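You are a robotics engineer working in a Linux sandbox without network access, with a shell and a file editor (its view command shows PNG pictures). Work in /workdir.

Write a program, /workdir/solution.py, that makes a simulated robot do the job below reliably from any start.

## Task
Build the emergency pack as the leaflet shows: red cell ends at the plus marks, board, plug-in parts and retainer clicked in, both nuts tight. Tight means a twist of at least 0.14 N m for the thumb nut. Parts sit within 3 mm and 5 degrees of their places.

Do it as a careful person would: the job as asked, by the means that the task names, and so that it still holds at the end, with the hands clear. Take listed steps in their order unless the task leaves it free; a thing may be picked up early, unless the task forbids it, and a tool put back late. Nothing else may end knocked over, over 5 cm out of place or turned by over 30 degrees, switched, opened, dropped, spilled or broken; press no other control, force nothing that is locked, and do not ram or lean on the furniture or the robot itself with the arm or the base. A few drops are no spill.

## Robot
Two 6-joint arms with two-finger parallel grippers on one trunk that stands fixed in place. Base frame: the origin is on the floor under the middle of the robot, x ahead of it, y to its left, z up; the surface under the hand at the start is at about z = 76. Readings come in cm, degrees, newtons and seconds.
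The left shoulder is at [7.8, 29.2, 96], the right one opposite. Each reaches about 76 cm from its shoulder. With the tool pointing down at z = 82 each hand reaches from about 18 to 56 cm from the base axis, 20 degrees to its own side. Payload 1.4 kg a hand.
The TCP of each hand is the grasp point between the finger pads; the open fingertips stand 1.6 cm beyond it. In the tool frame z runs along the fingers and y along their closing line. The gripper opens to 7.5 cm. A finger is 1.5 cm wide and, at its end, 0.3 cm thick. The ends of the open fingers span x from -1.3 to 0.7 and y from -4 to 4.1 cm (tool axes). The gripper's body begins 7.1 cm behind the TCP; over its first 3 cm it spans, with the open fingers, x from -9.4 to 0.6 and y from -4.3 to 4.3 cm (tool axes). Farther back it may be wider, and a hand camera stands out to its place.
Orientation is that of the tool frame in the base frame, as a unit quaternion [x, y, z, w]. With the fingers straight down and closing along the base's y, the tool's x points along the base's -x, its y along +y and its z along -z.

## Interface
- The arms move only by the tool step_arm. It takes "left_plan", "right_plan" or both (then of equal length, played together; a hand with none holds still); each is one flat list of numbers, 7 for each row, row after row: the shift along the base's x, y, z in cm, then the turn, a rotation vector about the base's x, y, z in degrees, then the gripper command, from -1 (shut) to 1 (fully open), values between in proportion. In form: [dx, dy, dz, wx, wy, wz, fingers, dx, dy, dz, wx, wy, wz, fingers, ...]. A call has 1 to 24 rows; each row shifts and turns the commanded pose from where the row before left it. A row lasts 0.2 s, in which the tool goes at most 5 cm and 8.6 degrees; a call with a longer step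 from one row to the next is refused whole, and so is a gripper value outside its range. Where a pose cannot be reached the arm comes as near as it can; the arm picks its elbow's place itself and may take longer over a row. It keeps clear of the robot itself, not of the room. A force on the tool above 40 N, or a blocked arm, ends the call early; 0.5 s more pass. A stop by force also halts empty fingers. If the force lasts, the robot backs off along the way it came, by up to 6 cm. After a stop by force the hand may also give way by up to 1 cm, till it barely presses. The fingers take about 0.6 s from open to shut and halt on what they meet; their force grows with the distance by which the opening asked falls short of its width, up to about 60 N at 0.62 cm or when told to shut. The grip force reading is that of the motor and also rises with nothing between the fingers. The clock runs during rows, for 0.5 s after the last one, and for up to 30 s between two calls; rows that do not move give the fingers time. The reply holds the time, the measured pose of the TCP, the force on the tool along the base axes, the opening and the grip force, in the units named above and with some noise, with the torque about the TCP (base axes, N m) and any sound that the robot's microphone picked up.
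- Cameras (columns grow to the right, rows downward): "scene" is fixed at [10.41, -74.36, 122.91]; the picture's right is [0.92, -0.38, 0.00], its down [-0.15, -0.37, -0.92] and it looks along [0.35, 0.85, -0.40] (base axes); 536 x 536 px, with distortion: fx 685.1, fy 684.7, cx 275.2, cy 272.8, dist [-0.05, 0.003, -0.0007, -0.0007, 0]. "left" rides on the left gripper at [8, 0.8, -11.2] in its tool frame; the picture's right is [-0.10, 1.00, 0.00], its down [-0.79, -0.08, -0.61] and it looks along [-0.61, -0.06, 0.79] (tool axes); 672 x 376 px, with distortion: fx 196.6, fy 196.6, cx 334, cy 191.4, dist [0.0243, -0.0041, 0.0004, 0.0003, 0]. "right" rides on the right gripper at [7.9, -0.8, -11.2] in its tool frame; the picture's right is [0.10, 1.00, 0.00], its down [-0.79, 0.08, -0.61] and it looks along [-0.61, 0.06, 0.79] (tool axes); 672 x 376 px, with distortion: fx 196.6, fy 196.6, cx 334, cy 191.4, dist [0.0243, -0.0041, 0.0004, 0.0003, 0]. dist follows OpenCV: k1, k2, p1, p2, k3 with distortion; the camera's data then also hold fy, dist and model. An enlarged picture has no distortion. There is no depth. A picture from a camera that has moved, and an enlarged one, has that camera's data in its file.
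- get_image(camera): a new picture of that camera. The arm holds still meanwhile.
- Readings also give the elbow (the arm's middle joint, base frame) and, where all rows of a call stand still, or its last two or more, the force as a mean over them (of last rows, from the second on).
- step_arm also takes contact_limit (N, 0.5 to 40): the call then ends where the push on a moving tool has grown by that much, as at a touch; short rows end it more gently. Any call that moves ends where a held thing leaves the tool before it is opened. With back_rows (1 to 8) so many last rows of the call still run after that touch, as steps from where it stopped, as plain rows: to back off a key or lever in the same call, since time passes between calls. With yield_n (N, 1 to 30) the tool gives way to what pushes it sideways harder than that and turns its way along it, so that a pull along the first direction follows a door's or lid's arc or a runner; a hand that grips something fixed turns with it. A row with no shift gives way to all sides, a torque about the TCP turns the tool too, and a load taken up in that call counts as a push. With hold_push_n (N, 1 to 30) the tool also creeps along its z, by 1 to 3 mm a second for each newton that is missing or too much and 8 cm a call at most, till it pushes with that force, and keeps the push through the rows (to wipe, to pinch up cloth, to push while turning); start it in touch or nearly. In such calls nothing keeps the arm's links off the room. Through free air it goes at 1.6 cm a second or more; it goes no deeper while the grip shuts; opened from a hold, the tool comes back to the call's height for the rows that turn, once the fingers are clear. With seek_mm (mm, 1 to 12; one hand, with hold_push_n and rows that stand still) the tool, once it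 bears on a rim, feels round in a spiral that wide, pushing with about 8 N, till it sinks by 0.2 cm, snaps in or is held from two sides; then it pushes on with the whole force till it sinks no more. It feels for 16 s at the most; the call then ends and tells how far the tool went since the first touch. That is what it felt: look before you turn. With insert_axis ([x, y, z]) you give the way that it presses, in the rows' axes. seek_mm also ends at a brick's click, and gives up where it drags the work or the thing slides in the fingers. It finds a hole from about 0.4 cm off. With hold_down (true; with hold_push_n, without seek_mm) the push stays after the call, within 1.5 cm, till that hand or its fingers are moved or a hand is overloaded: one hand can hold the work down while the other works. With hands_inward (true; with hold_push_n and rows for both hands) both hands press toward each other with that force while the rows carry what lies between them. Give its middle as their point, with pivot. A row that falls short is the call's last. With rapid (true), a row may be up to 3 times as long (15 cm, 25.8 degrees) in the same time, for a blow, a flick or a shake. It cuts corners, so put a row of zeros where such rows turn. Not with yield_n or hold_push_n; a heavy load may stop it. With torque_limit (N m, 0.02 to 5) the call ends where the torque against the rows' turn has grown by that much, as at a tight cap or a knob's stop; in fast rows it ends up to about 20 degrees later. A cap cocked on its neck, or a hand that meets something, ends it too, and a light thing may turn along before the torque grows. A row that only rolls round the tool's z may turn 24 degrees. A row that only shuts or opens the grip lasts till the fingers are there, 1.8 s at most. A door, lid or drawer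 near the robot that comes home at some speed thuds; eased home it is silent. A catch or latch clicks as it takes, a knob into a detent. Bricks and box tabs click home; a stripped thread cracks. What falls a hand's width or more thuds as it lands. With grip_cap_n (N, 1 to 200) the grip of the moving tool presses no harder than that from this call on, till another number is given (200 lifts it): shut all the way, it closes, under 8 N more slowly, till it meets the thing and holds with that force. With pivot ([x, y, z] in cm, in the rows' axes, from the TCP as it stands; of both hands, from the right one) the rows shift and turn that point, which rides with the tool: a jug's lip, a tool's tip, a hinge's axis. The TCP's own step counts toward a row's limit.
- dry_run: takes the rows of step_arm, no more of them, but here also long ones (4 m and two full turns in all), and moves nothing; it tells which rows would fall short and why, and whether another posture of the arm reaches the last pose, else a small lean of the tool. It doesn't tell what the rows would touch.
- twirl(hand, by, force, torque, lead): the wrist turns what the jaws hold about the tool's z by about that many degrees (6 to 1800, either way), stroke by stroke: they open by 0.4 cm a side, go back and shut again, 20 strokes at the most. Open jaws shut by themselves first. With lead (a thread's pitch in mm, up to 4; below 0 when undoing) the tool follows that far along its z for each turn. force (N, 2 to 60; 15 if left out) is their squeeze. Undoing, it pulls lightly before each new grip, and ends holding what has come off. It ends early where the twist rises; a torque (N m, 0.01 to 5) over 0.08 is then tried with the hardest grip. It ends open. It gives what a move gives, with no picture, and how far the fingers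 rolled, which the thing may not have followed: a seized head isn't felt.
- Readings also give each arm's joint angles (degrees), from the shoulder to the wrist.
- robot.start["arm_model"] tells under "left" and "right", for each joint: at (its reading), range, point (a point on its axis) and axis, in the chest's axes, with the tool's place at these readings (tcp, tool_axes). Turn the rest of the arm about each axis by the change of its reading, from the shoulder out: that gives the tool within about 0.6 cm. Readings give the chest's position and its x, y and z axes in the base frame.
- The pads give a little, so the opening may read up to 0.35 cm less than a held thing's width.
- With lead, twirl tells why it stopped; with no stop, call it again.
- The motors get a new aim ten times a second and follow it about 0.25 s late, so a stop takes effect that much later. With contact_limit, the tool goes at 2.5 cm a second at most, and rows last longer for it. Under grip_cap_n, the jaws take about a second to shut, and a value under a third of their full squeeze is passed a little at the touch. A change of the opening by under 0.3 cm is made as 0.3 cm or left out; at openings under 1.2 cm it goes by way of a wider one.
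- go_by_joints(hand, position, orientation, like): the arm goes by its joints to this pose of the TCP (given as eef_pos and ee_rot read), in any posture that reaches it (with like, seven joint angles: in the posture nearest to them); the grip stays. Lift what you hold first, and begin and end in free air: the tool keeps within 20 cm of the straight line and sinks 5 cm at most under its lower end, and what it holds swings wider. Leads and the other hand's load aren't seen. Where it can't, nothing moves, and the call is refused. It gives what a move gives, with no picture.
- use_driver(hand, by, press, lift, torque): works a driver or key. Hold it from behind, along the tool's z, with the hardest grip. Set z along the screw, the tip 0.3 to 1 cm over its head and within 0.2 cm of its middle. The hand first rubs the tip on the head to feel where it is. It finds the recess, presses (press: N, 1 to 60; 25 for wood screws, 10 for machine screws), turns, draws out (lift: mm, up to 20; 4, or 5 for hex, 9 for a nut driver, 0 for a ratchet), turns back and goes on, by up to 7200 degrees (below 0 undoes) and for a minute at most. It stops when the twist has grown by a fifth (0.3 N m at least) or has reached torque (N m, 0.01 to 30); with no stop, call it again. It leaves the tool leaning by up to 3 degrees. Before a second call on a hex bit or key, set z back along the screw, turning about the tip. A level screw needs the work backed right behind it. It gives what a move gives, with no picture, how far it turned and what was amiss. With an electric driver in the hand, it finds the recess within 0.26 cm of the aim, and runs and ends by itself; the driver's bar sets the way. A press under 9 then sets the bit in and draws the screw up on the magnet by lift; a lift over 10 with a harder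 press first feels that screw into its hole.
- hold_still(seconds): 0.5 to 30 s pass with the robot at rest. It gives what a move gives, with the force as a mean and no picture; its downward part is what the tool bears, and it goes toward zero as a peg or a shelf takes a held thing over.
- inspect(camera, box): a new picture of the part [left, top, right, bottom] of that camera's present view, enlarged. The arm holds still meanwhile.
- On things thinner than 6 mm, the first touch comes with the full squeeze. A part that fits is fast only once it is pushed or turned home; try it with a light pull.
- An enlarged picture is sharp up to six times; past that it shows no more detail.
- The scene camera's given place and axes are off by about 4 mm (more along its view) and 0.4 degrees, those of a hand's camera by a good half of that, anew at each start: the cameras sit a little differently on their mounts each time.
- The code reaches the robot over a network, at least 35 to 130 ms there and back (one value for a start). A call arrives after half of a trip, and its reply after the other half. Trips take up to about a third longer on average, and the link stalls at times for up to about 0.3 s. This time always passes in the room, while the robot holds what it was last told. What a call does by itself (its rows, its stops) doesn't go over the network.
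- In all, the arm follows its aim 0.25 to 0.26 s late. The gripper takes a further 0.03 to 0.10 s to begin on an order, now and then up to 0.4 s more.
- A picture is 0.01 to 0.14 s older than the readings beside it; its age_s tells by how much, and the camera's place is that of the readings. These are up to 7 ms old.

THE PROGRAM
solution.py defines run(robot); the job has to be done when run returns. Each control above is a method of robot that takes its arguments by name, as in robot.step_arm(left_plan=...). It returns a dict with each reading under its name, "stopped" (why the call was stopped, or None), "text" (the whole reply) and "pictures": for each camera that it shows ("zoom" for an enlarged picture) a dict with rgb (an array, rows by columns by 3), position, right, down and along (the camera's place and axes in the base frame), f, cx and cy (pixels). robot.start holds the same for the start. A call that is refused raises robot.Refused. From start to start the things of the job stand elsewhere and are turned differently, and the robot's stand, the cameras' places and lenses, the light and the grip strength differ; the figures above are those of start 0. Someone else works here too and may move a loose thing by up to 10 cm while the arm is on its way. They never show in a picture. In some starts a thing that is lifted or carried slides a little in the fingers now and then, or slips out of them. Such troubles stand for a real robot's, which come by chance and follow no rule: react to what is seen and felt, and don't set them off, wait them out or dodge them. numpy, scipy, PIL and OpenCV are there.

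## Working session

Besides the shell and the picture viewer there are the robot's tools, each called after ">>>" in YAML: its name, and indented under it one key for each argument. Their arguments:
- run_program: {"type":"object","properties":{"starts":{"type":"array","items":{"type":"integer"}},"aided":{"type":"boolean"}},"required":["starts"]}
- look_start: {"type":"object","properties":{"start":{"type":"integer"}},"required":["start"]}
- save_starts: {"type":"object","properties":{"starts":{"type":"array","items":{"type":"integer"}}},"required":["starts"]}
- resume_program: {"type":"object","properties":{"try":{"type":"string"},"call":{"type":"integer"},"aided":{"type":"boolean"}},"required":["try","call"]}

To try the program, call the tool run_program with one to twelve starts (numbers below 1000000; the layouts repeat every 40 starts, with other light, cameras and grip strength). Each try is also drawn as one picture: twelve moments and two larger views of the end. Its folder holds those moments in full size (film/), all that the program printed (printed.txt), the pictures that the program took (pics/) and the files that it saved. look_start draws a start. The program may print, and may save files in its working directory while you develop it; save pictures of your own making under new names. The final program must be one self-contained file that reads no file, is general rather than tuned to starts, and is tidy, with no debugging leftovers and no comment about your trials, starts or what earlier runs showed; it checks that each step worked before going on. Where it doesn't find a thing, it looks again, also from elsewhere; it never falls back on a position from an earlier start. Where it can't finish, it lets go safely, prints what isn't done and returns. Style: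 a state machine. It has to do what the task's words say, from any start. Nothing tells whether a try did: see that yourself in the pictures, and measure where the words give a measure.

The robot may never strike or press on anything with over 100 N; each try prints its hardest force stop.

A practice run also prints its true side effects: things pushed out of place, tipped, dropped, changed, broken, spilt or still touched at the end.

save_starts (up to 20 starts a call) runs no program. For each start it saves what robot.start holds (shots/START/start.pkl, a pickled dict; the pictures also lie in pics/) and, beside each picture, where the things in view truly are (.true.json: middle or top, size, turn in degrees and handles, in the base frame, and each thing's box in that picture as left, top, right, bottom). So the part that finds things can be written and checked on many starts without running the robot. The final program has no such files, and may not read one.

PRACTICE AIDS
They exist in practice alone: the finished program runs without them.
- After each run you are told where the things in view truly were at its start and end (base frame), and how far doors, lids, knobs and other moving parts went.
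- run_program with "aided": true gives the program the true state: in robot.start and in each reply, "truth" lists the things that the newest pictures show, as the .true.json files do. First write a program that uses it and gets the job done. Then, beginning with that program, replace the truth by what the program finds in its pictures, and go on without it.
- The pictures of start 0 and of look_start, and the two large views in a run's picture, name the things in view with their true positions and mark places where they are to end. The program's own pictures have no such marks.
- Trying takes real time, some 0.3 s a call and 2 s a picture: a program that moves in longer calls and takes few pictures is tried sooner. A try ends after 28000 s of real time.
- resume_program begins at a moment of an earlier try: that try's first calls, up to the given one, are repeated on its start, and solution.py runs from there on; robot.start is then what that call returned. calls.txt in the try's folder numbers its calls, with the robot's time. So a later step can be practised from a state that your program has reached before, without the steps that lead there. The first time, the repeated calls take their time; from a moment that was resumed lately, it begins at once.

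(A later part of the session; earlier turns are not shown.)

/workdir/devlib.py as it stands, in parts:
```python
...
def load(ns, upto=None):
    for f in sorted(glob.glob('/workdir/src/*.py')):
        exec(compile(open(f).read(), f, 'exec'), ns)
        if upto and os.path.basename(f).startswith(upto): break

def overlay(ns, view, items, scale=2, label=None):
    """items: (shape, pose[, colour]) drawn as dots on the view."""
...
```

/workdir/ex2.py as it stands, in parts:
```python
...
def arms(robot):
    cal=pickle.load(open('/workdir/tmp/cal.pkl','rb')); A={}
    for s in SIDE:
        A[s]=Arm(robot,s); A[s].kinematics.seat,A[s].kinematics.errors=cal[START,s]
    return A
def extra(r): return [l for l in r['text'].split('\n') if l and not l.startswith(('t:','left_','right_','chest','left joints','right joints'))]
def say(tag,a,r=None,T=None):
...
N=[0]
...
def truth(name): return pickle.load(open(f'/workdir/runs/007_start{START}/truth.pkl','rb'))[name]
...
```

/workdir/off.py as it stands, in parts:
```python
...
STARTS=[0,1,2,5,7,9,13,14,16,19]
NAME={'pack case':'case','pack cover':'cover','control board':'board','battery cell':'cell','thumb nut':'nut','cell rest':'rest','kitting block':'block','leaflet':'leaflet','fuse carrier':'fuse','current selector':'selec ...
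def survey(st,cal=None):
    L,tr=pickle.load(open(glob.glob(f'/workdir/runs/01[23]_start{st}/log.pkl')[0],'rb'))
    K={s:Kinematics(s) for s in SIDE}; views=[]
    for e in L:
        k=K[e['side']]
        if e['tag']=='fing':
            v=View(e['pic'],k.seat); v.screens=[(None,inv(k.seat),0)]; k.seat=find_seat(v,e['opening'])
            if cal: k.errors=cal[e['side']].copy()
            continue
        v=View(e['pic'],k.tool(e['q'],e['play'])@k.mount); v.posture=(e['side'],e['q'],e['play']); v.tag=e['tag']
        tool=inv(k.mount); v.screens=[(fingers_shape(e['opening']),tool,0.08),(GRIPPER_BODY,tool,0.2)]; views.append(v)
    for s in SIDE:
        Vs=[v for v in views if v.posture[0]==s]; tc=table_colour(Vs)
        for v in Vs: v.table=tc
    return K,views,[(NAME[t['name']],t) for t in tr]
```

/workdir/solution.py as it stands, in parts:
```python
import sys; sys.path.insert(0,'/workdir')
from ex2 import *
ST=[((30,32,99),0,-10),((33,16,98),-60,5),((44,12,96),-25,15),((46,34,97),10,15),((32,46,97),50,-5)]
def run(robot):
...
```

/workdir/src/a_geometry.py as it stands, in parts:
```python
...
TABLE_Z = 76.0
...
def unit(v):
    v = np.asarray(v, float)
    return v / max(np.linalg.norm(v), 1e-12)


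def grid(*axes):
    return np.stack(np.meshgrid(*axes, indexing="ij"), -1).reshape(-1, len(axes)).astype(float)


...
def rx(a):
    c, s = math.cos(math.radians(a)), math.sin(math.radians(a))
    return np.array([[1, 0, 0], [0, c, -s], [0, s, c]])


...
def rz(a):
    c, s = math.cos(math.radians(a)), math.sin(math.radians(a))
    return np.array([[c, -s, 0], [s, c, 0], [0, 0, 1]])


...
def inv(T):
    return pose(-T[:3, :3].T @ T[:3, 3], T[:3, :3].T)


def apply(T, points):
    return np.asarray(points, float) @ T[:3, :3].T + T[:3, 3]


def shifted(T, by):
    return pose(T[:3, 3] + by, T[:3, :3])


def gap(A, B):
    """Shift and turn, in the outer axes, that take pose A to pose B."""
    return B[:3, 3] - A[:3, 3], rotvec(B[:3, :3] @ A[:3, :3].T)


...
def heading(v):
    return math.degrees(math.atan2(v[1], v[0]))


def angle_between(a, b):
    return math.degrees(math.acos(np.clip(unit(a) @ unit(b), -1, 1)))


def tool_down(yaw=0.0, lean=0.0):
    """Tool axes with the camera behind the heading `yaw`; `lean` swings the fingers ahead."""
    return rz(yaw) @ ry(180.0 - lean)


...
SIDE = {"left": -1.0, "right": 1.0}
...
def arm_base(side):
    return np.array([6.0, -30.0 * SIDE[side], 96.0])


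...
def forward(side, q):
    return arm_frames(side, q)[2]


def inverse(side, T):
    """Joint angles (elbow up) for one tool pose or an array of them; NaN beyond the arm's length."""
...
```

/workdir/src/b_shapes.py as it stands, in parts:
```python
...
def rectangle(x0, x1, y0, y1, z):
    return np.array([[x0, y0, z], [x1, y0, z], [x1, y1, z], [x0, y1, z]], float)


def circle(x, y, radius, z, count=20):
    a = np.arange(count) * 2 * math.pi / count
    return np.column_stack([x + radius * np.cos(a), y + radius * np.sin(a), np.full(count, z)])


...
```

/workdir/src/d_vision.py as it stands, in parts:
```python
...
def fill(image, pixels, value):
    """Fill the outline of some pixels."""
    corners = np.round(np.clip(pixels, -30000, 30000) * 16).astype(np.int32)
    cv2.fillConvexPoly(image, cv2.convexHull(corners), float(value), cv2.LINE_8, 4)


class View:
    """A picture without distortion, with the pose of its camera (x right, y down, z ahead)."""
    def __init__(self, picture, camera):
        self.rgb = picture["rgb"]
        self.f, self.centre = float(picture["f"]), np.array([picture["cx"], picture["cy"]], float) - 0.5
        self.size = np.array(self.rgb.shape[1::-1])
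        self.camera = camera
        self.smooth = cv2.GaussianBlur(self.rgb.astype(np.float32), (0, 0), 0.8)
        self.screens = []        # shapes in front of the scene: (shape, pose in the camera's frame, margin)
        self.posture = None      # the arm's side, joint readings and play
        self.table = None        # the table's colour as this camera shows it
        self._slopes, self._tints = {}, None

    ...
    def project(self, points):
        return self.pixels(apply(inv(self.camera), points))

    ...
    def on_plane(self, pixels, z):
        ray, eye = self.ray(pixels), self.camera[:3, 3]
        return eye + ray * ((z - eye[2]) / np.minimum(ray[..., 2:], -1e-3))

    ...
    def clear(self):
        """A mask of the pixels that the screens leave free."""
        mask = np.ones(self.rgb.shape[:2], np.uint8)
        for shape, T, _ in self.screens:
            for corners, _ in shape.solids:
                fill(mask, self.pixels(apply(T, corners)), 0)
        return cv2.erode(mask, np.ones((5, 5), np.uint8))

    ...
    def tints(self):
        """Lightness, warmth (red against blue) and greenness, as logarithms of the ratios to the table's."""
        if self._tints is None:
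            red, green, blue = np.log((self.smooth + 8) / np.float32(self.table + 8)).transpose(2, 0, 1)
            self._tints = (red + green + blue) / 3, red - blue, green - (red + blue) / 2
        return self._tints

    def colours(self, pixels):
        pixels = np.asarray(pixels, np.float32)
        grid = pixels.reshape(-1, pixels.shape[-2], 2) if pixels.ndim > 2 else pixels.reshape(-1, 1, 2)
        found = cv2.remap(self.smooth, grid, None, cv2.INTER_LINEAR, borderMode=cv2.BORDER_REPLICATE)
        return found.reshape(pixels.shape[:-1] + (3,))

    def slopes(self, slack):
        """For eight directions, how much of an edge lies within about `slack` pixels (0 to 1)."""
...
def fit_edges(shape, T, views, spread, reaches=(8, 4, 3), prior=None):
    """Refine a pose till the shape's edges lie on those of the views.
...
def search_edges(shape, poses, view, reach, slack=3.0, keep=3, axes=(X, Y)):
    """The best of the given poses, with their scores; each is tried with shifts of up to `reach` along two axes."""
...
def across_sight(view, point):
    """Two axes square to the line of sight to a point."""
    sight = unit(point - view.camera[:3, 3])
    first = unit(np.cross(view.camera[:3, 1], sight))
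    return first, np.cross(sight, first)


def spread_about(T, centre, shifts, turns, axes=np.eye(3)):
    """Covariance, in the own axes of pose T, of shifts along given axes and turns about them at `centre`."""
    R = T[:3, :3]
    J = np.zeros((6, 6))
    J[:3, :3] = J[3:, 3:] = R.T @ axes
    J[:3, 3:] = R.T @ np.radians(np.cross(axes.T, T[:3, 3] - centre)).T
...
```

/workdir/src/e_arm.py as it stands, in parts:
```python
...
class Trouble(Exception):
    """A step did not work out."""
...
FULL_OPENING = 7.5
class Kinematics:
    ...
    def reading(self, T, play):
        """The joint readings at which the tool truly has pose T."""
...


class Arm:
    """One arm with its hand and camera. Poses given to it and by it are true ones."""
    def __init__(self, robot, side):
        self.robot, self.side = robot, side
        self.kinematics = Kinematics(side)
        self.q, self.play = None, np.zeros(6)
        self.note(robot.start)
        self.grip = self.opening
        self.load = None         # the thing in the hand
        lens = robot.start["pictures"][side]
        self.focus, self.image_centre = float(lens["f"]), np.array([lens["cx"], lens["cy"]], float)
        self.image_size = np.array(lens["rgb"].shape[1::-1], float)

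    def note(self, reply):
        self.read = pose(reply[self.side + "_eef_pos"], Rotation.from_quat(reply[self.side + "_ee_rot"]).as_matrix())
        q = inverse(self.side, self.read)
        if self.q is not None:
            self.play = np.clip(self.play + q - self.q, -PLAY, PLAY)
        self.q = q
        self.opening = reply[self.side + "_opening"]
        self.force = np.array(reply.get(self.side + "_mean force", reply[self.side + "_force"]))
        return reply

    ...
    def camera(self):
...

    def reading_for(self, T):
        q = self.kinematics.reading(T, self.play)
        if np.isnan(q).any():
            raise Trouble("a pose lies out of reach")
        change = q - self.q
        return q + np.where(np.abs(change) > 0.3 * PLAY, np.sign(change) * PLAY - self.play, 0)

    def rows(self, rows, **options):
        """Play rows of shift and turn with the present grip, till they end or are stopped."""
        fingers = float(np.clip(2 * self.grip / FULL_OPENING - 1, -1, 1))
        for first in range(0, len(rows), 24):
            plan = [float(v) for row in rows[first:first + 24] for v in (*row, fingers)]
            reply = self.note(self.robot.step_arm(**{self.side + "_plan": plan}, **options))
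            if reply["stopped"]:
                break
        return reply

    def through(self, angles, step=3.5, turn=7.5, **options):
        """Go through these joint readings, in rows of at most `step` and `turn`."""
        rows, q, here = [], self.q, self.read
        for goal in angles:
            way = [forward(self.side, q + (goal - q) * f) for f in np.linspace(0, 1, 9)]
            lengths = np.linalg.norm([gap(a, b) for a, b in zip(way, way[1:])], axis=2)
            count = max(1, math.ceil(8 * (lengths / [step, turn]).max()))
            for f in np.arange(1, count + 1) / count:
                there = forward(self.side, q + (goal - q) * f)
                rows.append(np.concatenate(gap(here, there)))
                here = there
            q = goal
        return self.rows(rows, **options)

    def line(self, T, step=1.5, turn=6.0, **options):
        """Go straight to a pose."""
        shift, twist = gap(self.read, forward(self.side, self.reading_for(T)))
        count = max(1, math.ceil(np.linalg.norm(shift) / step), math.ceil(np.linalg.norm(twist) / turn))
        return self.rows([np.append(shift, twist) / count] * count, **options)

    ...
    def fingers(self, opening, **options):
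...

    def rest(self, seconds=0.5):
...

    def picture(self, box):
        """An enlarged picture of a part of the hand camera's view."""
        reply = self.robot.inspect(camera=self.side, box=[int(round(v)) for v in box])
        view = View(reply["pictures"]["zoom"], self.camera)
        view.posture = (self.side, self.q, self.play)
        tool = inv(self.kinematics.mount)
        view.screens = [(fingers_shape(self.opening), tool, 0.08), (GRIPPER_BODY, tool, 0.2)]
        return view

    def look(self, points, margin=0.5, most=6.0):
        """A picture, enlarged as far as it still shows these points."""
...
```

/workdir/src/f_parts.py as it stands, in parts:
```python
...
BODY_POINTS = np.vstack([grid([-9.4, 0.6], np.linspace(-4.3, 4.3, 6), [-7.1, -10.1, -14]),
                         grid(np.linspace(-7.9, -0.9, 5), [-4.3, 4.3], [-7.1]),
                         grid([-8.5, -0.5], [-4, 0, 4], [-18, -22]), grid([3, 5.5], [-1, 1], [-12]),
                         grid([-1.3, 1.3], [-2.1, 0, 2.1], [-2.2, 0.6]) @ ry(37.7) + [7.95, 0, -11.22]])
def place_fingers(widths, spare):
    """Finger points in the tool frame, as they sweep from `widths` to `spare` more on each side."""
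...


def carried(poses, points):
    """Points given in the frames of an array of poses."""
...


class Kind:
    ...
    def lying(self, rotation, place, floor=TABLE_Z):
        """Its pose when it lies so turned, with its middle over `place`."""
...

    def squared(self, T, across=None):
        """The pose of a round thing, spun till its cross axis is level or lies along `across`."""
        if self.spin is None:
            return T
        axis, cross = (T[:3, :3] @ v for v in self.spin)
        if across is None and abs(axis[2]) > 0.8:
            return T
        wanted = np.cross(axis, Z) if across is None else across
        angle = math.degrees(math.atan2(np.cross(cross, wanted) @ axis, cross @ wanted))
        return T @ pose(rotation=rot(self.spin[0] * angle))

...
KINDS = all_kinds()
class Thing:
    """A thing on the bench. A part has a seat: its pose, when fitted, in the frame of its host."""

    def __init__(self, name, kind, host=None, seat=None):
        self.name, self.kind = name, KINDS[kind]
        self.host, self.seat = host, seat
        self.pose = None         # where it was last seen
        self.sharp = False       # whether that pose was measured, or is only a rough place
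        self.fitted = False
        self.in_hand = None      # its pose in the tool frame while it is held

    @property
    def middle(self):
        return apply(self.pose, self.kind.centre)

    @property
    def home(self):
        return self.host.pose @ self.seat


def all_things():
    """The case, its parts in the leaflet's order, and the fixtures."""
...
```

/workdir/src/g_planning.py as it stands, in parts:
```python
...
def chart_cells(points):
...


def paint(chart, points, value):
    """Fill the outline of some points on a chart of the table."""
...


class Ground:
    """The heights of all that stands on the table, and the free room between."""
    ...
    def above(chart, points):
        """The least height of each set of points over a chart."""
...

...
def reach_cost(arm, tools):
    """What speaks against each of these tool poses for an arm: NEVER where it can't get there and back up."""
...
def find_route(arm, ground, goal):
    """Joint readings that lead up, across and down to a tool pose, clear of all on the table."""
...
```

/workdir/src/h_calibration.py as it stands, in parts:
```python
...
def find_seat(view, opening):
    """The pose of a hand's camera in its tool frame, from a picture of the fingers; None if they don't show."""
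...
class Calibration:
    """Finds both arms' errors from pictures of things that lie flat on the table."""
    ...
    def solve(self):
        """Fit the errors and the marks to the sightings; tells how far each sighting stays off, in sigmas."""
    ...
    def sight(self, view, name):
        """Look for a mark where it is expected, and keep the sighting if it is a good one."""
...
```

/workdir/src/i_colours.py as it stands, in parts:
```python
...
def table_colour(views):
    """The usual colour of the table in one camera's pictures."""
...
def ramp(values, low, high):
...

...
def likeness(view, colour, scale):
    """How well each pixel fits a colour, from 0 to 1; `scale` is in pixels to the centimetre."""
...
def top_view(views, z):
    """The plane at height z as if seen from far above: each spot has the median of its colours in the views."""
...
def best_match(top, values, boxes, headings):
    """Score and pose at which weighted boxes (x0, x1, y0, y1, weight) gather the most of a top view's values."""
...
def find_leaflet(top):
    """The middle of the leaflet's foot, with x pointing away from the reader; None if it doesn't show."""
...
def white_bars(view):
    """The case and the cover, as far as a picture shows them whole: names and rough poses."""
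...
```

View /workdir/tmp/m.png

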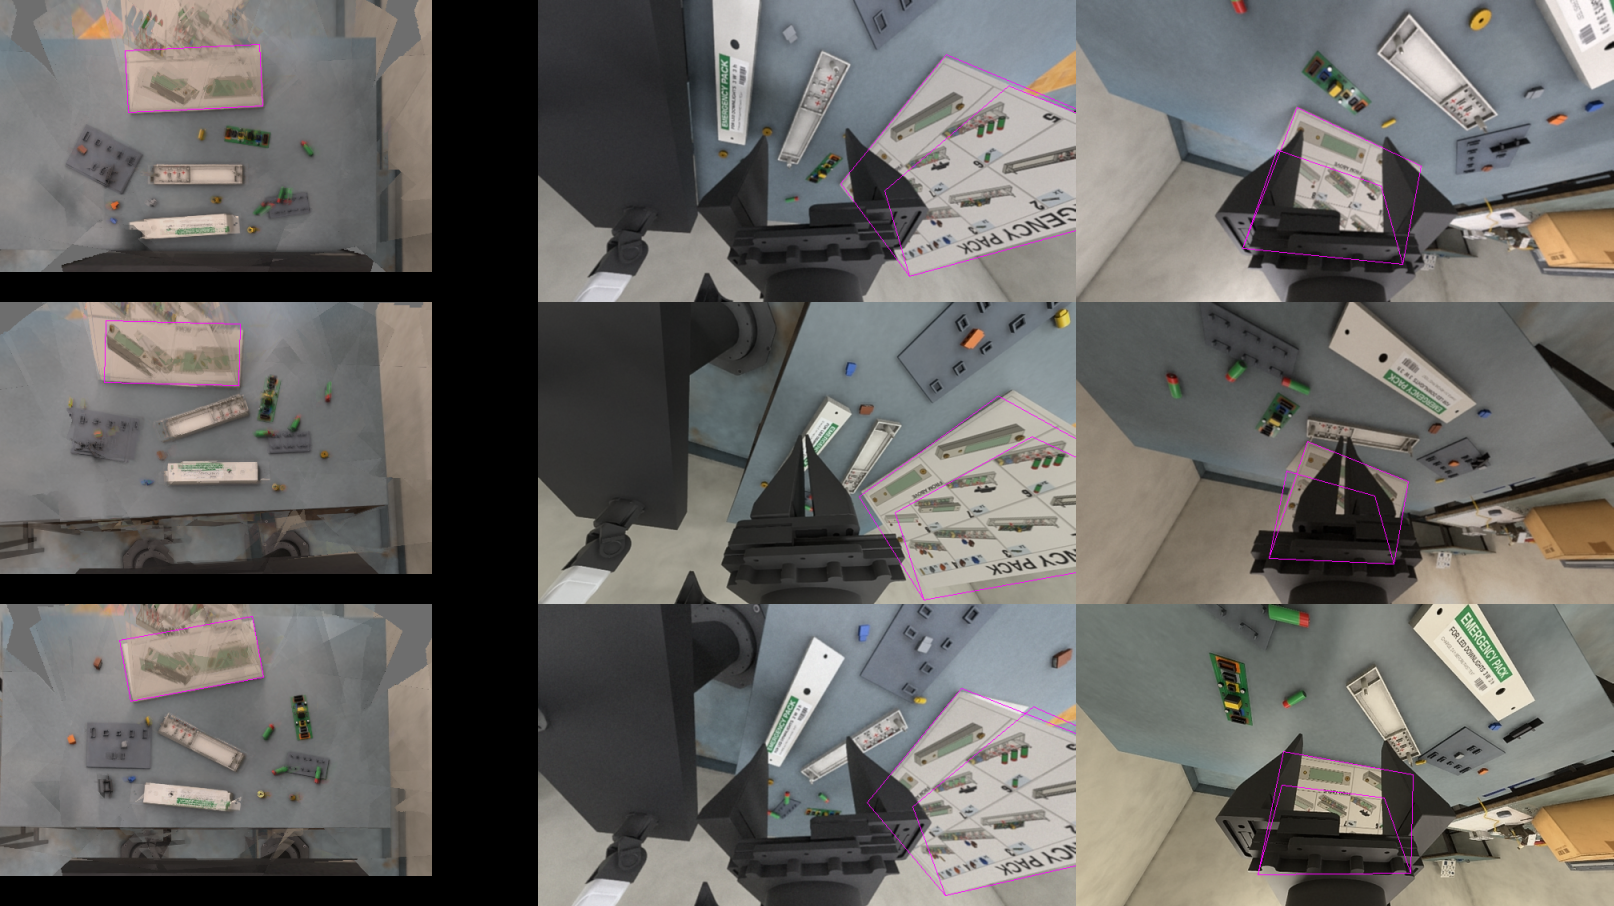

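```bash
cd /workdir && cat >> src/i_colours.py <<'E'


def find_table(top, inside):
    """A chart of the table's top: between its near edge, where that shows, and round the points `inside`."""
    outline = [inside]
    slope = cv2.Sobel(top.smooth, cv2.CV_32F, 0, 1, ksize=3)
    strength = ramp(np.abs(slope).max(2) / 8, 1.0, 5.0)
    across = np.linspace(inside[:, 1].min(), inside[:, 1].max(), 200)
    lines = grid(np.arange(TRUNK_X, inside[:, 0].min() + 4, 0.25), np.arange(-0.12, 0.12, 0.005))
    lines = lines[(lines[:, :1] + lines[:, 1:] * inside[:, 1] < inside[:, 0] - 0.3).all(1)]
    if len(lines):
        points = np.stack(np.broadcast_arrays(lines[:, :1] + lines[:, 1:] * across, across, TABLE_Z), -1)
        scores = cv2.remap(strength, top.project(points).astype(np.float32), None, cv2.INTER_LINEAR).mean(1)
        edges = np.flatnonzero(scores > max(0.55, 0.85 * scores.max()))
        if len(edges):
            outline.append(points[edges[-1], [0, -1]] + 0.5 * X)
    chart = np.zeros(CHART_CELLS, np.uint8)
    paint(chart, np.vstack(outline), 1)
    return chart > 0


def paints(name):
    """The coloured patches of a kind of thing, the foremost last: a colour, and the corners of a solid or a face."""
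    solids = [corners for corners, _ in SHAPES[name].solids]
    if name == "cell":
        return list(zip(("green", "red"), solids))
    if name == "board":
        frames = [(PART_COLOURS[part], rectangle(x - 0.86, x + 0.86, -half_y - 0.72, half_y + 0.72, 0.2))
                  for part, (x, _, half_y) in PLUGS.items() if part != "lamp"]
        return [("green", solids[0])] + frames + [("gold", solids[2])]
    if name == "cover":
        return [("white", solids[0]), ("green", rectangle(-10.5, 4.45, 0.67, 2.3, 2.6))]
    if name == "case":
        return [("white", corners) for corners in solids[:5]]
    return [(PART_COLOURS[name], corners) for corners in solids if name in PART_COLOURS]


PART_COLOURS = {"selector": "blue", "fuse": "brown", "mains": "orange", "lamp": "grey", "button": "gold",
                "nut": "gold", "retainer": "black"}
PAINTS = {name: paints(name) for name in SHAPES}


class Silhouette:
    """Compares the coloured patches of a kind of thing, at trial poses, with a picture."""

    def __init__(self, view, kind, place):
        self.view, self.kind = view, kind
        scale = view.scale(place)
        self.shrink = min(1.0, 25 / math.sqrt(kind.radius) / scale)
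        self.scale = scale * self.shrink
        self.colours = list(dict.fromkeys(colour for colour, _ in PAINTS[kind.name]))
        self.maps = [cv2.resize((2 * likeness(view, colour, scale) - 1) * view.clear(), None, fx=self.shrink,
                                fy=self.shrink, interpolation=cv2.INTER_AREA) for colour in self.colours]

    def match(self, T, reach=0.0):
        """The area that agrees less that which doesn't, the whole area, and the pose slid by up to `reach`."""
        patches = [(self.view.project(apply(T, corners)) + 0.5) * self.shrink - 0.5
                   for _, corners in PAINTS[self.kind.name]]
        low, high = np.floor(np.vstack(patches).min(0)), np.ceil(np.vstack(patches).max(0))
        size, slide = np.minimum(high - low + 1, 600).astype(int), int(reach * self.scale)
        labels = np.zeros(size[::-1], np.uint8)
        for (colour, _), pixels in zip(PAINTS[self.kind.name], patches):
            fill(labels, pixels - low, 1 + self.colours.index(colour))
        move = np.column_stack([np.eye(2), slide - low])
        total = sum(cv2.matchTemplate(cv2.warpAffine(values, move, tuple(map(int, size + 2 * slide))),
                                      np.float32(labels == k + 1), cv2.TM_CCORR) for k, values in enumerate(self.maps))
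        _, best, _, step = cv2.minMaxLoc(total)
        middle = apply(T, self.kind.centre)
        there = self.view.on_plane(self.view.project(middle) + (np.array(step) - slide) / self.shrink, middle[2])
        area = self.scale ** -2
        return best * area, max(np.count_nonzero(labels), 1) * area, shifted(T, there - middle) if slide else T


class Guess:
    """A pose that a thing may have, and how well the pictures so far bear it out."""

    def __init__(self, kind, T, spread):
        self.kind, self.pose, self.spread = kind, T, spread
        self.supports, self.agreed, self.areas = [], [], []

    def refine(self, view, silhouette, reach):
        """Fit it to one more picture."""
        shape, middle = self.kind.shape, apply(self.pose, self.kind.centre)
        spread = self.spread + spread_about(self.pose, middle, 0.1, 0.5)
        starts = [self.pose] + [T for _, T in search_edges(shape, [self.pose], view, reach, 3, 1,
                                                           across_sight(view, middle))]
        fit = max((fit_edges(shape, T, [view], spread, (9, 6, 4, 3), self.pose) for T in starts),
                  key=lambda found: found.support)
        self.pose, self.spread = fit.pose, np.linalg.inv(fit.information)
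        agreed, area, _ = silhouette.match(fit.pose) if silhouette else (1.0, 1.0, None)
        self.supports.append(fit.support)
        self.agreed.append(agreed)
        self.areas.append(area)
        return self

    def merit(self, area=0.0):
        """Up to 1; `area` is how much of the thing's colour there is to explain."""
        return 0.5 * np.mean(self.supports) + 0.5 * sum(self.agreed) / max(sum(self.areas), area)


def first_guesses(view, kind, place, floor, reach=2.0):
    """The poses in which a thing of this kind near `place` would look most like the picture."""
    silhouette = Silhouette(view, kind, place) if PAINTS[kind.name] else None
    poses = []
    for lie in kind.lies:
        upright = lie[2, 2] ** 2 > 0.5
        span = 1 if upright and kind.name == "nut" else 360 / len(kind.turns) if upright else 360
        poses += [kind.lying(rz(a) @ lie, place, floor) for a in np.arange(0, span, min(12, 40 / kind.radius))]
    if silhouette:
        ranked = sorted(((score, T) for score, _, T in (silhouette.match(T, reach) for T in poses)),
                        key=lambda item: -item[0])
    else:
        ranked = search_edges(kind.shape, poses, view, reach, 5, len(poses))
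    chosen = []
    for _, T in ranked:
        if len(chosen) < 3 + len(kind.lies) and all(kind.turn_between(T, other) > 17 for other in chosen):
            chosen.append(T)
    lean = 1.0 if kind.name in ("rest", "block") else 12.0
    return [Guess(kind, T, spread_about(T, apply(T, kind.centre), [1, 1, 0.04 * lean], [lean, lean, 12]))
            .refine(view, silhouette, 0.3) for T in chosen]


def ranked_guesses(guesses):
    area = max(sum(guess.agreed) for guess in guesses)
    return sorted(((guess.merit(area), guess) for guess in guesses), key=lambda item: -item[0])


def likely_places(tops, kind, allowed):
    """Where the top views show the colour of this kind of thing, the likeliest place first."""
    if not PAINTS[kind.name]:
        light, warmth, green = tops[0].tints()
        values = np.clip(-30 * green - 2 * light, -1, 2) * (np.hypot(warmth, green) < 0.15)
        (x, y, _), edge = kind.corners.max(0), 1.5
        inner, outer = x * y, (x + edge) * (y + edge)
        boxes = [(-x, x, -y, y, outer / (outer - inner)), (-x - edge, x + edge, -y - edge, y + edge, -outer / (outer - inner))]
        return [best_match(tops[0], values * allowed, boxes, range(0, 180, 5))[1][:3, 3]]
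    colour, blur = PAINTS[kind.name][0][0], 4 * min(0.3 * kind.radius, 2.5)
    maps = np.array([cv2.GaussianBlur(likeness(top, colour, 4) * np.float32(allowed), (0, 0), blur) for top in tops])
    values, places = maps.max(0), []
    while len(places) < 6:
        _, best, _, pixel = cv2.minMaxLoc(values)
        if best < 0.07:
            break
        top = tops[maps[:, pixel[1], pixel[0]].argmax()]
        places.append(top.on_plane(pixel, top.camera[2, 3] - 2000))
        cv2.circle(values, pixel, int(4 * kind.radius + 3), 0, -1)
    return places
E
python3 - <<'E'
p='/workdir/src/f_parts.py'; s=open(p).read()
s=s.replace('''    def squared(self''','''    def turn_between(self, A, B):
        """The angle between two poses, leaving out turns that make no difference."""
        if self.name in ("cell", "nut"):
            return angle_between(A[:3, :3] @ self.spin[0], B[:3, :3] @ self.spin[0])
        return min(np.linalg.norm(gap(A, B @ turn)[1]) for turn in self.turns)

    def squared(self''')
s=s.replace('''        self.pose = None         # where it was last seen
        self.sharp = False       # whether that pose was measured, or is only a rough place
        self.fitted = False
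        self.in_hand = None      # its pose in the tool frame while it is held

''','''        self.seen = None         # its pose when last seen loose; None while it is lost
        self.fitted = False
        self.in_hand = None      # its pose in the tool frame while it is held

    @property
    def pose(self):
        return self.home if self.fitted else self.seen

    def move(self, T):
        """Note a new pose; a fitted part takes its host along."""
        if self.fitted:
            self.host.move(T @ inv(self.seat))
        else:
            self.seen = T

''')
open(p,'w').write(s)
E
cat > src/j_bench.py <<'E'


# ------------------------------------------------------------------- bench

LEAFLET_HALF, LEAFLET_LEAN, LEAFLET_TOP, LEAFLET_DEPTH = 21.0, 13.4, 26.5, 19.3


class Bench:
    """What is known about the table and the things on it."""

    def __init__(self):
        self.things = all_things()
        self.case = self.things["case"]
        self.leaflet, self.leaflet_doubt = None, 4.0
        self.table = np.zeros(CHART_CELLS, bool)

    def placed(self, without=()):
        return [thing for thing in self.things.values()
                if thing.pose is not None and thing.in_hand is None and thing not in without]

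    def leaflet_solids(self):
        grow = self.leaflet_doubt
        for step in np.arange(0, LEAFLET_LEAN, 0.5):
            height = LEAFLET_TOP * (step + 0.5) / LEAFLET_LEAN
            yield apply(self.leaflet, rectangle(step - grow, LEAFLET_DEPTH + grow, -LEAFLET_HALF - grow,
                                                LEAFLET_HALF + grow, height))

    def ground(self, without=(), reserved=None):
        """The heights of all but some things. While one is lost, a layer over the whole table stands for it."""
        solids = [apply(thing.pose, corners) for thing in self.placed(without) for corners, _ in thing.kind.shape.solids]
        if self.leaflet is not None:
            solids += self.leaflet_solids()
        if any(thing.pose is None and not thing.missing for thing in self.things.values()):
            solids.append(rectangle(0, 100, -75, 75, TABLE_Z + 3))
        return Ground(solids, self.table, reserved)

    def screen(self, view, points, without):
        """Tell a view which other things may hide these points."""
        eye, middle = view.camera[:3, 3], points.mean(0)
        view.screens = view.screens[:view.own_screens]
        for thing in self.placed(without):
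            others = apply(thing.pose, thing.kind.hull)
            beside = np.linalg.norm(np.cross(others - eye, unit(middle - eye)), axis=1).min()
            if beside < np.linalg.norm(points - middle, axis=1).max() + 1:
                view.screens.append((thing.kind.shape, inv(view.camera) @ thing.pose, -0.03))

    def open_ground(self, top, kind, everywhere=False):
        """A mask of the places in a top view where a lost thing of this kind may be."""
        mask = np.zeros(top.rgb.shape[:2], np.uint8)
        fill(mask, top.project(rectangle(TRUNK_X, 84, -62, 62, TABLE_Z)), 1)
        fill(mask, top.project(apply(self.leaflet, np.vstack([rectangle(-0.3, 0, -21.5, 21.5, 0),
                                                              rectangle(39, 40, -35, 35, 0)]))), 0)
        for thing in self.placed():
            fixture = thing.name in ("rest", "block") and kind.name not in ("rest", "block")
            if thing.kind is kind or not (everywhere or fixture):
                corners = apply(thing.pose, thing.kind.hull)
                fill(mask, top.project((corners[:, None] + circle(0, 0, 0.6, 0, 8)).reshape(-1, 3)), 0)
        return mask

    def floor(self, place):
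        """The height of the table, or of the flat thing on it, at a place."""
        for name, height in (("block", 0.6), ("rest", 0.4)):
            thing = self.things[name]
            if thing.pose is not None and (np.abs(apply(inv(thing.pose), place)) < thing.kind.corners.max(0))[:2].all():
                return TABLE_Z + height
        return TABLE_Z

    def settled(self, kind, T, within=0.2):
        """A measured pose, made to lie flat on its floor where it nearly does."""
        T = kind.squared(T)
        middle = apply(T, kind.centre)
        lie = max(kind.lies, key=lambda lie: lie[2] @ T[2, :3])
        R = T[:3, :3] @ lie.T
        flat = kind.lying(rz(heading([R[0, 0] + R[1, 1], R[1, 0] - R[0, 1]])) @ lie, middle, self.floor(middle))
        level = angle_between(lie[2], T[2, :3]) < 3.5 and abs(apply(flat, kind.centre)[2] - middle[2]) < within
        return flat if level else T


VIEW_TURNS = grid(range(-100, 101, 25), (-30, -15, 0, 15, 30, 45), (-22, 0, 22))
VIEW_AXES = np.array([tool_down(yaw, lean) @ rx(tilt) for yaw, lean, tilt in VIEW_TURNS])
SHUT_HAND = np.vstack([BODY_POINTS, place_fingers(0.3, 0)[::6]])


def viewpoints(arm, ground, points, distances=(18, 23, 29, 36, 45), clearance=3.0):
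    """Tool poses from which the hand's camera shows these points, with the ways it then looks and the costs."""
    target, mount = points.mean(0), arm.kinematics.mount
    axes = np.repeat(rz(heading(target - arm_base(arm.side))) @ VIEW_AXES, len(distances), 0)
    distance = np.tile(distances, len(VIEW_AXES))
    sights = axes @ mount[:3, :3] @ unit([0, -0.42, 1])
    tools = np.tile(np.eye(4), (len(axes), 1, 1))
    tools[:, :3, :3], tools[:, :3, 3] = axes, target - sights * distance[:, None] - axes @ mount[:3, 3]
    costs = reach_cost(arm, tools) + 0.09 * distance + 5 * (1 + sights[:, 2])
    hand = carried(tools, SHUT_HAND)
    costs += NEVER * (ground.above(ground.wide, hand) < clearance) + 0.5 * np.maximum(21 - hand[..., 0].min(1), 0)
    cameras = tools @ mount
    seen = (points - cameras[:, None, :3, 3]) @ cameras[:, :3, :3]
    u, v = (seen[..., :2] / np.maximum(seen[..., 2:], 0.1)).transpose(2, 0, 1)
    costs += 8 * ((np.abs(u) > 1.5) | (v < -0.9) | (v > np.minimum(np.abs(u) * 1.4, 0.55) - 0.13)).mean(1)
    rays = target - sights[:, None] * np.linspace(1, 16, 30)[:, None]
    costs += 4 * (ground.above(ground.heights, rays) < 0) * (target[2] > ground.heights[chart_cells(target)])
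    costs += np.nan_to_num(np.abs(inverse(arm.side, tools) - arm.q).max(1)) / 90
    usable = np.flatnonzero(costs < NEVER)
    return tools[usable], sights[usable], costs[usable]
E
python3 - <<'E'
p='/workdir/src/f_parts.py'; s=open(p).read()
s=s.replace('''        self.fitted = False
''','''        self.missing = False     # whether the search for it was given up
        self.fitted = False
''')
open(p,'w').write(s)
p='/workdir/src/d_vision.py'; s=open(p).read()
s=s.replace('''        self.posture = None ''','''        self.own_screens = 0     # how many of them belong to the hand
        self.posture = None ''')
s=s.replace('''        """A mask of the pixels that the screens leave free."""''','''        """A mask of the pixels that the hand leaves free."""''').replace('''        for shape, T, _ in self.screens:
            for corners''','''        for shape, T, _ in self.screens[:self.own_screens]:
            for corners''')
open(p,'w').write(s)
p='/workdir/src/e_arm.py'; s=open(p).read()
s=s.replace('''        view.posture = (self.side, self.q, self.play)
''','''        view.posture, view.table, view.own_screens = (self.side, self.q, self.play), self.table_colour, 2
''').replace('''        lens = robot''','''        self.table_colour = None
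        lens = robot''')
old=s[s.index('    def through(self'):s.index('    def line(self')]
new='''    def way(self, angles, step=4.0, turn=8.0):
        """The poses, at most `step` and `turn` apart, on the way through these joint readings."""
        poses, q = [self.read], self.q
        for goal in angles:
            probes = [forward(self.side, q + (goal - q) * f) for f in np.linspace(0, 1, 9)]
            lengths = np.linalg.norm([gap(a, b) for a, b in zip(probes, probes[1:])], axis=2)
            count = max(1, math.ceil(8 * (lengths / [step, turn]).max()))
            poses += [forward(self.side, q + (goal - q) * k / count) for k in range(1, count + 1)]
            q = goal
        return poses

    def can_follow(self, poses):
        """Whether the robot expects to get through these poses."""
        poses = [poses[k] for k in np.linspace(0, len(poses) - 1, min(len(poses), 25)).round().astype(int)]
        plan = [float(v) for a, b in zip(poses, poses[1:]) for v in (*np.concatenate(gap(a, b)), self.command)]
        try:
            reply = self.robot.dry_run(**{self.side + "_plan": plan})
        except self.robot.Refused:
            return False
        return not any("fall short" in key for key in reply)

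    def follow(self, poses, **options):
        return self.rows([np.concatenate(gap(a, b)) for a, b in zip(poses, poses[1:])], **options)

'''
s=s.replace(old,new)
s=s.replace('''        fingers = float(np.clip(2 * self.grip / FULL_OPENING - 1, -1, 1))
''','').replace('(*row, fingers)]','(*row, self.command)]')
s=s.replace('''    def reading_for(self''','''    @property
    def command(self):
        return float(np.clip(2 * self.grip / FULL_OPENING - 1, -1, 1))

    def reading_for(self''')
open(p,'w').write(s)
p='/workdir/off.py'; s=open(p).read()
s=s.replace("v.tag=e['tag']","v.tag=e['tag']; v.own_screens=2"); open(p,'w').write(s)
E
cat > src/k_robot.py <<'E'


# ----------------------------------------------------------- moving and seeing

# For the left arm: where the tool goes to view the table, its heading and its lean. The right one mirrors them.
STATIONS = [(30, 32, 99, 0, -10), (33, 16, 98, -60, 5), (42, 12, 97, -25, 15), (44, 34, 97, 10, 15),
            (32, 46, 97, 50, -5)]
PARKING = (25, 44, 98, 0, 0)
SHUT = 0.3


def station(side, x, y, z, yaw, lean):
    return pose([x, -SIDE[side] * y, z], tool_down(-SIDE[side] * yaw, lean))


class Worker:
    """Both arms at the bench: getting about, and finding and measuring things."""

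    def __init__(self, robot):
        self.arms = [Arm(robot, side) for side in SIDE]
        self.bench = Bench()
        self.calibration = Calibration({arm.side: arm.kinematics for arm in self.arms})
        self.random = np.random.default_rng(0)

    def other(self, arm):
        return self.arms[arm is self.arms[0]]

    def travel(self, arm, goal, without=(), alone=True):
        """Take the tool to a pose by a way that is clear; tells whether there was one."""
        if alone:
            self.park(self.other(arm))
        routes = find_route(arm, self.bench.ground(without), goal)
        for route in itertools.islice(routes, 3):
            poses = arm.way(route)
            if arm.can_follow(poses):
                reply = arm.follow(poses)
                if reply["stopped"] or np.linalg.norm(gap(arm.pose, goal)[0]) > 2:
                    raise Trouble(f"the {arm.side} arm did not get there: {reply['stopped']}")
                return True
        return False

    def park(self, arm):
        goal = station(arm.side, *PARKING)
        if np.linalg.norm(gap(arm.pose, goal)[0]) > 6 and not self.travel(arm, goal, alone=False):
            raise Trouble(f"the {arm.side} arm finds no way out")

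    def seat_camera(self, arm):
        """Find how the hand's camera sits, from a picture of the fingers."""
        arm.grip = 1.5
        self.park(arm)
        for _ in range(4):
            arm.fingers(1.5)
            seat = find_seat(arm.look(apply(arm.pose, -0.7 * X), 3.3), arm.opening)
            if seat is not None:
                arm.kinematics.seat = inv(arm.pose) @ arm.camera @ inv(arm.camera) @ arm.pose @ seat
                return
            arm.line(shifted(arm.pose, [3, 2 * SIDE[arm.side], 0]))
        raise Trouble(f"the {arm.side} camera does not show its fingers")

    def survey(self, scatter=0.0):
        """Pictures of the whole table; `scatter` moves the stations about."""
        views = []
        for arm in self.arms:
            arm.grip, (width, height) = SHUT, arm.image_size
            for place in STATIONS:
                place = place + scatter * self.random.uniform(-1, 1, 5) * [3, 5, 1, 25, 10]
                if self.travel(arm, station(arm.side, *place)):
                    views += [arm.picture(box) for box in ([0, 0, width, height], [16, 0, width / 2 + 16, height / 2],
                                                           [width / 2 - 16, 0, width - 16, height / 2])]
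        for arm in self.arms:
            own = [view for view in views if view.posture[0] == arm.side]
            if arm.table_colour is None and own:
                arm.table_colour = table_colour(own)
            for view in own:
                view.table = arm.table_colour
        return views

    def find_marks(self, views):
        """Find the case and the cover, and with them a first calibration; tells whether both arms saw them."""
        found = [(name, view, fit_edges(SHAPES[name], T, [view], [2, 2, 2, 5, 5, 5], (14, 9, 6, 4, 3)))
                 for view in views for name, T in white_bars(view)]
        for name in ("cover", "case"):
            fits = [(view, fit) for kind, view, fit in found if kind == name and fit.support > 0.55]
            groups = [[(view, fit) for view, fit in fits if (np.linalg.norm(gap(one.pose, fit.pose), axis=1) < [8, 25]).all()]
                      for _, one in fits]
            for view, fit in max(groups, key=lambda group: sum(fit.support - 0.4 for _, fit in group), default=[]):
                self.calibration.add(view, name, fit)
        if {view.posture[0] for view, _ in self.calibration.sightings} != set(SIDE):
            return False
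        self.calibration.solve()
        for view in views:
            self.sight_marks(view)
        return True

    def sight_marks(self, view):
        sighted = [self.calibration.sight(view, name) for name in self.calibration.marks]
        if any(sighted):
            self.calibration.solve()
        for name, T in self.calibration.marks.items():
            self.bench.things[name].move(T)
        return any(sighted)

    def calibrate(self, arm, wanted=7):
        """Look at the marks from the postures that tell the most about the arm's errors."""
        calibration, good = self.calibration, 0
        weights = np.diag(1 / np.array([0.04, 0.04, 0.06, 0.3, 0.15, 0.1]))
        for attempt in range(2 * wanted):
            name = list(calibration.marks)[attempt % len(calibration.marks)]
            points = apply(calibration.marks[name], KINDS[name].hull[::7])
            tools, sights, costs = viewpoints(arm, self.bench.ground(), points, (22, 28, 35), 5.0)
            gains = {}
            for k in self.random.permutation(np.flatnonzero((costs < costs.min(initial=NEVER) + 3.5)))[:80]:
                posture = arm.side, arm.kinematics.reading(tools[k], arm.play), arm.play
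                J = weights @ calibration.slopes(posture, name, calibration.marks[name])
                gains[k] = np.linalg.slogdet(np.eye(6) + J @ calibration.covariance @ J.T)[1] - 0.3 * costs[k]
            if any(self.travel(arm, tools[k]) for k in sorted(gains, key=gains.get, reverse=True)[:4]):
                arm.rest()
                good += self.sight_marks(arm.look(apply(calibration.marks[name], KINDS[name].corners), 2.0))
            if good == wanted:
                break
        return good

    def view_of(self, points, margin, without=(), unlike=(), arms=None, **options):
        """Go where some points can be seen well, if possible unlike in earlier views, and take a picture."""
        ground, choices = self.bench.ground(without), []
        for arm in arms or self.arms:
            tools, sights, costs = viewpoints(arm, ground, points, **options)
            for view in unlike:
                costs = costs + 5 * ramp(sights @ unit(points.mean(0) - view.camera[:3, 3]), 0.75, 0.95)
            choices += [(costs[k], arm, tools[k]) for k in np.argsort(costs)[:12:3]]
        for _, arm, tool in sorted(choices, key=lambda choice: choice[0]):
            arm.grip = arm.grip if arm.load else SHUT
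            if self.travel(arm, tool):
                arm.rest()
                view = arm.look(points, margin)
                self.bench.screen(view, points, without)
                return view
        raise Trouble("no arm can look there")

    def examine(self, place, things):
        """Look closely at a place; gives whichever of these lost things lies there its pose."""
        kinds = {thing.kind: thing for thing in reversed(things)}
        radius = max(kind.radius for kind in kinds)
        views = [self.view_of(place + circle(0, 0, radius, 0, 8), 1.5)]
        floor = self.bench.floor(place)
        guesses = [guess for kind in kinds for guess in first_guesses(views[0], kind, place, floor)]
        for least in (0.35, 0.45, 0.5):
            ranked = ranked_guesses(guesses)
            merit, best = ranked[0]
            if merit < least:
                return None
            rivals = [score for score, guess in ranked
                      if guess.kind is not best.kind or best.kind.turn_between(guess.pose, best.pose) > 20]
            if len(views) > 1 and merit > 0.7 and merit > max(rivals, default=0) + 0.04:
                break
            points = apply(best.pose, best.kind.hull)
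            views.append(self.view_of(points, 0.8, unlike=views))
            guesses = [guess for score, guess in ranked[:6] if score > merit - 0.2]
            silhouettes = {kind: Silhouette(views[-1], kind, points.mean(0)) for kind in kinds if PAINTS[kind.name]}
            for guess in guesses:
                guess.refine(views[-1], silhouettes.get(guess.kind), 0.7)
        merit, best = ranked_guesses(guesses)[0]
        middle = apply(best.pose, best.kind.centre)
        if merit < 0.55 or any(np.linalg.norm(thing.middle - middle) < 0.9 for thing in self.bench.placed()):
            return None
        kinds[best.kind].move(self.bench.settled(best.kind, best.pose))
        return kinds[best.kind]

    def search(self, thing, views, everywhere=False):
        """Look for a lost thing wherever these pictures show its colour."""
        tops = views if views[0].posture is None else [top_view(views, TABLE_Z + z) for z in (0.6, 1.3)]
        colour = PART_COLOURS.get(thing.kind.name)
        places = likely_places(tops, thing.kind, self.bench.open_ground(tops[0], thing.kind, everywhere))
        for place in places:
            alike = [other for other in self.bench.things.values() if other.pose is None and
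                     (other is thing or colour and PART_COLOURS.get(other.kind.name) == colour)]
            if thing.pose is None:
                self.examine(place, sorted(alike, key=lambda other: other is not thing))
        return thing.pose is not None
E
cat > src/m_job.py <<'E'


# ------------------------------------------------------------ state machine

class State(enum.Enum):
    SURVEY = enum.auto()
    CALIBRATE = enum.auto()
    LOCATE = enum.auto()
    FINISH = enum.auto()


SEARCH_ORDER = ["cover", "case", "board", "rest", "cell 1", "cell 2", "cell 3", "nut 1", "nut 2", "block", "selector",
                "button", "mains", "fuse", "retainer", "lamp"]


class Job:
    def __init__(self, robot):
        self.worker = Worker(robot)
        self.bench = self.worker.bench
        self.views = []
        self.state = State.SURVEY

    def step(self):
        self.state = getattr(self, self.state.name.lower())()

    def survey(self):
        for arm in self.worker.arms:
            self.worker.seat_camera(arm)
        for scatter in (0, 1, 1):
            self.views += self.worker.survey(scatter)
            if self.worker.find_marks(self.views):
                self.bench.leaflet = find_leaflet(top_view(self.views, TABLE_Z))
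                if self.bench.leaflet is not None:
                    return State.CALIBRATE
        raise Trouble("the case, the cover or the leaflet was not found")

    def calibrate(self):
        for arm in reversed(self.worker.arms):
            self.worker.calibrate(arm)
        for view in {view for view, _ in self.worker.calibration.sightings} | set(self.views):
            self.worker.sight_marks(view)
        for view in self.views:
            view.camera = self.worker.calibration.camera(view.posture)
        self.bench.leaflet, self.bench.leaflet_doubt = find_leaflet(top_view(self.views, TABLE_Z)), 0.7
        return State.LOCATE

    def locate(self):
        tops = [top_view(self.views, TABLE_Z + z) for z in (0.6, 1.3)]
        for name in SEARCH_ORDER:
            thing = self.bench.things[name]
            if thing.pose is None:
                self.worker.search(thing, tops)
        return State.FINISH

    def finish(self):
        for arm in self.worker.arms:
            self.worker.park(arm)


def run(robot):
    job = Job(robot)
    while job.state is not None:
        job.step()
E
sed -i '1i import enum' src/a_geometry.py
sed -i 's/arm.kinematics.seat = inv(arm.pose) @ arm.camera @ inv(arm.camera) @ arm.pose @ seat/arm.kinematics.seat = seat/' src/k_robot.py
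cat > build.py <<'E'
"""Concatenate src into sol.py (for development) or solution.py (with 'final')."""
import glob,sys,os
text=''.join(open(f).read() for f in sorted(glob.glob('/workdir/src/*.py')))
compile(text,'sol.py','exec')
open('/workdir/sol.tmp','w').write(text); os.replace('/workdir/sol.tmp','/workdir/sol.py')
open('/workdir/solution.py','w').write(text if 'final' in sys.argv else "import sys; sys.path.insert(0,'/workdir')\nfrom dev import run\n")
print(len(text.splitlines()),'lines')
E
cat > dev.py <<'E'
"""Development harness: logs, overlays and resumable state round the real program."""
import sys,os,pickle,time,traceback,glob
os.environ.setdefault('OPENBLAS_NUM_THREADS','1')
import numpy as np, cv2, sol, devlib
cv2.setNumThreads(1)
from sol import *
np.set_printoptions(precision=2,suppress=True,linewidth=220)
LOG=[None]; N=[0]; ROBOT=[None]
NAME={'pack case':'case','pack cover':'cover','control board':'board','battery cell':'cell','thumb nut':'nut','cell rest':'rest','kitting block':'block','leaflet':'leaflet','fuse carrier':'fuse','current selector':'selector','test button':'button','lamp terminal':'lamp','mains terminal':'mains','cell retainer':'retainer'}
def log(*a):
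    if LOG[0] is None: return print(*a)
    print(*a,file=LOG[0],flush=True)
class Proxy:
    def __init__(self,robot): self._r=robot; self.calls=0; self.t=robot.start.get('t',0); self.truth={}; self.start=robot.start; self.Refused=robot.Refused
    def __getattr__(self,k):
        f=getattr(self._r,k)
        def call(**kw):
            self.calls+=1
            try: r=f(**kw)
            except self.Refused as e: log('   REFUSED',k,e); raise
            self.t=r.get('t',self.t)
            for t in r.get('truth',[]):
                n=NAME[t['name']]; L=self.truth.setdefault(n,[]); L[:]=[u for u in L if n in('cell','nut') and np.linalg.norm(np.subtract(u['centre'],t['centre']))>1][-4:]+[t]
            if k=='dry_run':
                if any('fall short' in x for x in r): log('   dry:',[v for x,v in r.items() if 'fall short' in x][0][:150])
            elif k!='inspect':
                ex=[l for l in r['text'].split('\n') if l and not l.startswith(('t:','left_','right_','chest','left joints','right joints','truth'))]
                opts={a:b for a,b in kw.items() if not a.endswith('_plan') and a!='seconds'}
                if ex or opts or r.get('stopped'):
                    s=kw.get('hand') or ('left' if 'left_plan' in kw else 'right')
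                    log(f'   #{self.calls} {k} {opts} F',r[s+'_force'],'o',r[s+'_opening'],'z',r[s+'_eef_pos'][2],'|',' '.join(ex)[:400])
            return r
        return call
def _get(self):
    d=dict(self.__dict__); d.pop('smooth'); d['_slopes']={}; d['_tints']=None; return d
def _set(self,d):
    self.__dict__.update(d); self.smooth=cv2.GaussianBlur(self.rgb.astype(np.float32),(0,0),0.8)
View.__getstate__=_get; View.__setstate__=_set
FIXED={**{('kind',k):v for k,v in KINDS.items()},**{('shape',k):v for k,v in SHAPES.items()}}; IDS={id(v):k for k,v in FIXED.items()}
def save(obj,path):
    class P(pickle.Pickler):
        def persistent_id(self,o): return ('robot',) if isinstance(o,Proxy) else IDS.get(id(o))
    with open(path,'wb') as f: P(f).dump(obj)
def load(path,robot=None):
    class U(pickle.Unpickler):
        def persistent_load(self,k): return robot if k==('robot',) else FIXED[k]
    return U(open(path,'rb')).load()
def draw(view,items,tag):
    N[0]+=1; name=f'dbg/{N[0]:03d}_{tag}'.replace(' ','')
    cv2.imwrite(name+'.jpg',devlib.overlay(vars(sol),view,items,1,f'{N[0]} {tag}')); save((view,items),name+'.pkl'); return N[0]
def vs_truth(name,middle):
    L=ROBOT[0].truth.get(name.split()[0]) if ROBOT[0] else None
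    if not L: return ''
    t=min(L,key=lambda t:np.linalg.norm(middle-t['centre'])); return f"err {middle-t['centre']} (true yaw {t['yaw']} tilt {t['tilt']})"
def wrap_method(cls,name):
    def deco(hook):
        f=getattr(cls,name); setattr(cls,name,lambda *a,**k: hook(f,*a,**k))
    return deco
exec(open('/workdir/hooks.py').read())
def run(robot):
    os.makedirs('dbg',exist_ok=True); os.makedirs('st',exist_ok=True); LOG[0]=open('log.txt','w'); r=ROBOT[0]=Proxy(robot); t0=time.time()
    cfg=eval(open('/workdir/cfg.txt').read())
    if robot.start.get('t',1)>0:
        job,r.calls,r.t,r.truth=load(cfg['resume'],r); log('resumed',cfg['resume'],job.state)
    else: job=Job(r)
    if 'hook' in cfg: exec(open(cfg['hook']).read(),{**globals(),'job':job,'r':r})
    try:
        while job.state is not None:
            name=job.state.name; th=getattr(job,'thing',None)
            log(f'[{r.calls}] t={r.t:.0f} cpu={time.process_time():.0f} {name} {th.name if th else ""}')
            save((job,r.calls,r.t,r.truth),f'st/{r.calls:04d}_{name}.pkl')
            if name in cfg.get('stop',()) or (th and f'{name} {th.name}' in cfg.get('stop',())) or time.time()-t0>cfg.get('limit',1e9): break
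            job.step()
    except Exception:
        log(traceback.format_exc()); print(traceback.format_exc()[-600:])
    log(f'END calls {r.calls} t={r.t:.0f} cpu={time.process_time():.0f} real={time.time()-t0:.0f}')
E
cat > hooks.py <<'E'
@wrap_method(Worker,'sight_marks')
def _(f,self,view):
    out=f(self,view); C=self.calibration
    if view.f not in (196.6,) and not hasattr(view,'drawn') and abs(view.f/393.2-1)>.02 and abs(view.f/196.6-1)>.005:
        view.drawn=1; m=C.solve(); n=draw(view,[(SHAPES[k],view.camera@C.sightings[view,k][0]) for k in C.marks if (view,k) in C.sightings],'cal')
        log(f'  cal {n}',view.posture[0],view.posture[1].round(0),{k:round(float(m[view,k]),1) for k in C.marks if (view,k) in m})
    return out
@wrap_method(Job,'calibrate')
def _(f,self):
    out=f(self); C=self.worker.calibration
    log('  misses',np.sort(list(C.solve().values())).round(0))
    for a in self.worker.arms: log('  ',a.side,a.kinematics.errors)
    for k,T in C.marks.items(): log('  ',k,round(heading(T[:,0]),1),vs_truth(k,apply(T,KINDS[k].centre)))
    L=self.bench.leaflet; log('   leaflet',round(heading(L[:,0])-90,1),vs_truth('leaflet',apply(L,[9.65,0,13.3])))
    return out
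LAST={}
@wrap_method(Guess,'refine')
def _(f,self,view,*a):
    out=f(self,view,*a); self.view=view; return out
_rg=sol.ranked_guesses
def _ranked(guesses):
    R=_rg(guesses); g=R[0][1]
    if LAST.get('v') is not g.view:
        LAST['v']=g.view; n=draw(g.view,[(g.kind.shape,g.pose)],g.kind.name)
        log(f'    view {n}',' | '.join(f'{h.kind.name[:4]} {m:.2f} s{h.supports[-1]:.2f} a{h.agreed[-1]/h.areas[-1]:.2f} d{h.kind.turn_between(h.pose,g.pose):.0f}' for m,h in R[:4]))
    return R
sol.ranked_guesses=_ranked
@wrap_method(Worker,'examine')
def _(f,self,place,things):
    log('  examine',place,[t.name for t in things]); t=f(self,place,things)
    if t: log('  found',t.name,t.middle,'up',t.pose[2,:3],'yaw x/y',round(heading(t.pose[:,0])),round(heading(t.pose[:,1])),vs_truth(t.name,t.middle))
    return t
E
echo "{}" > cfg.txt; python3 build.py && ./py -c "import dev"
```

```text
1889 lines
```

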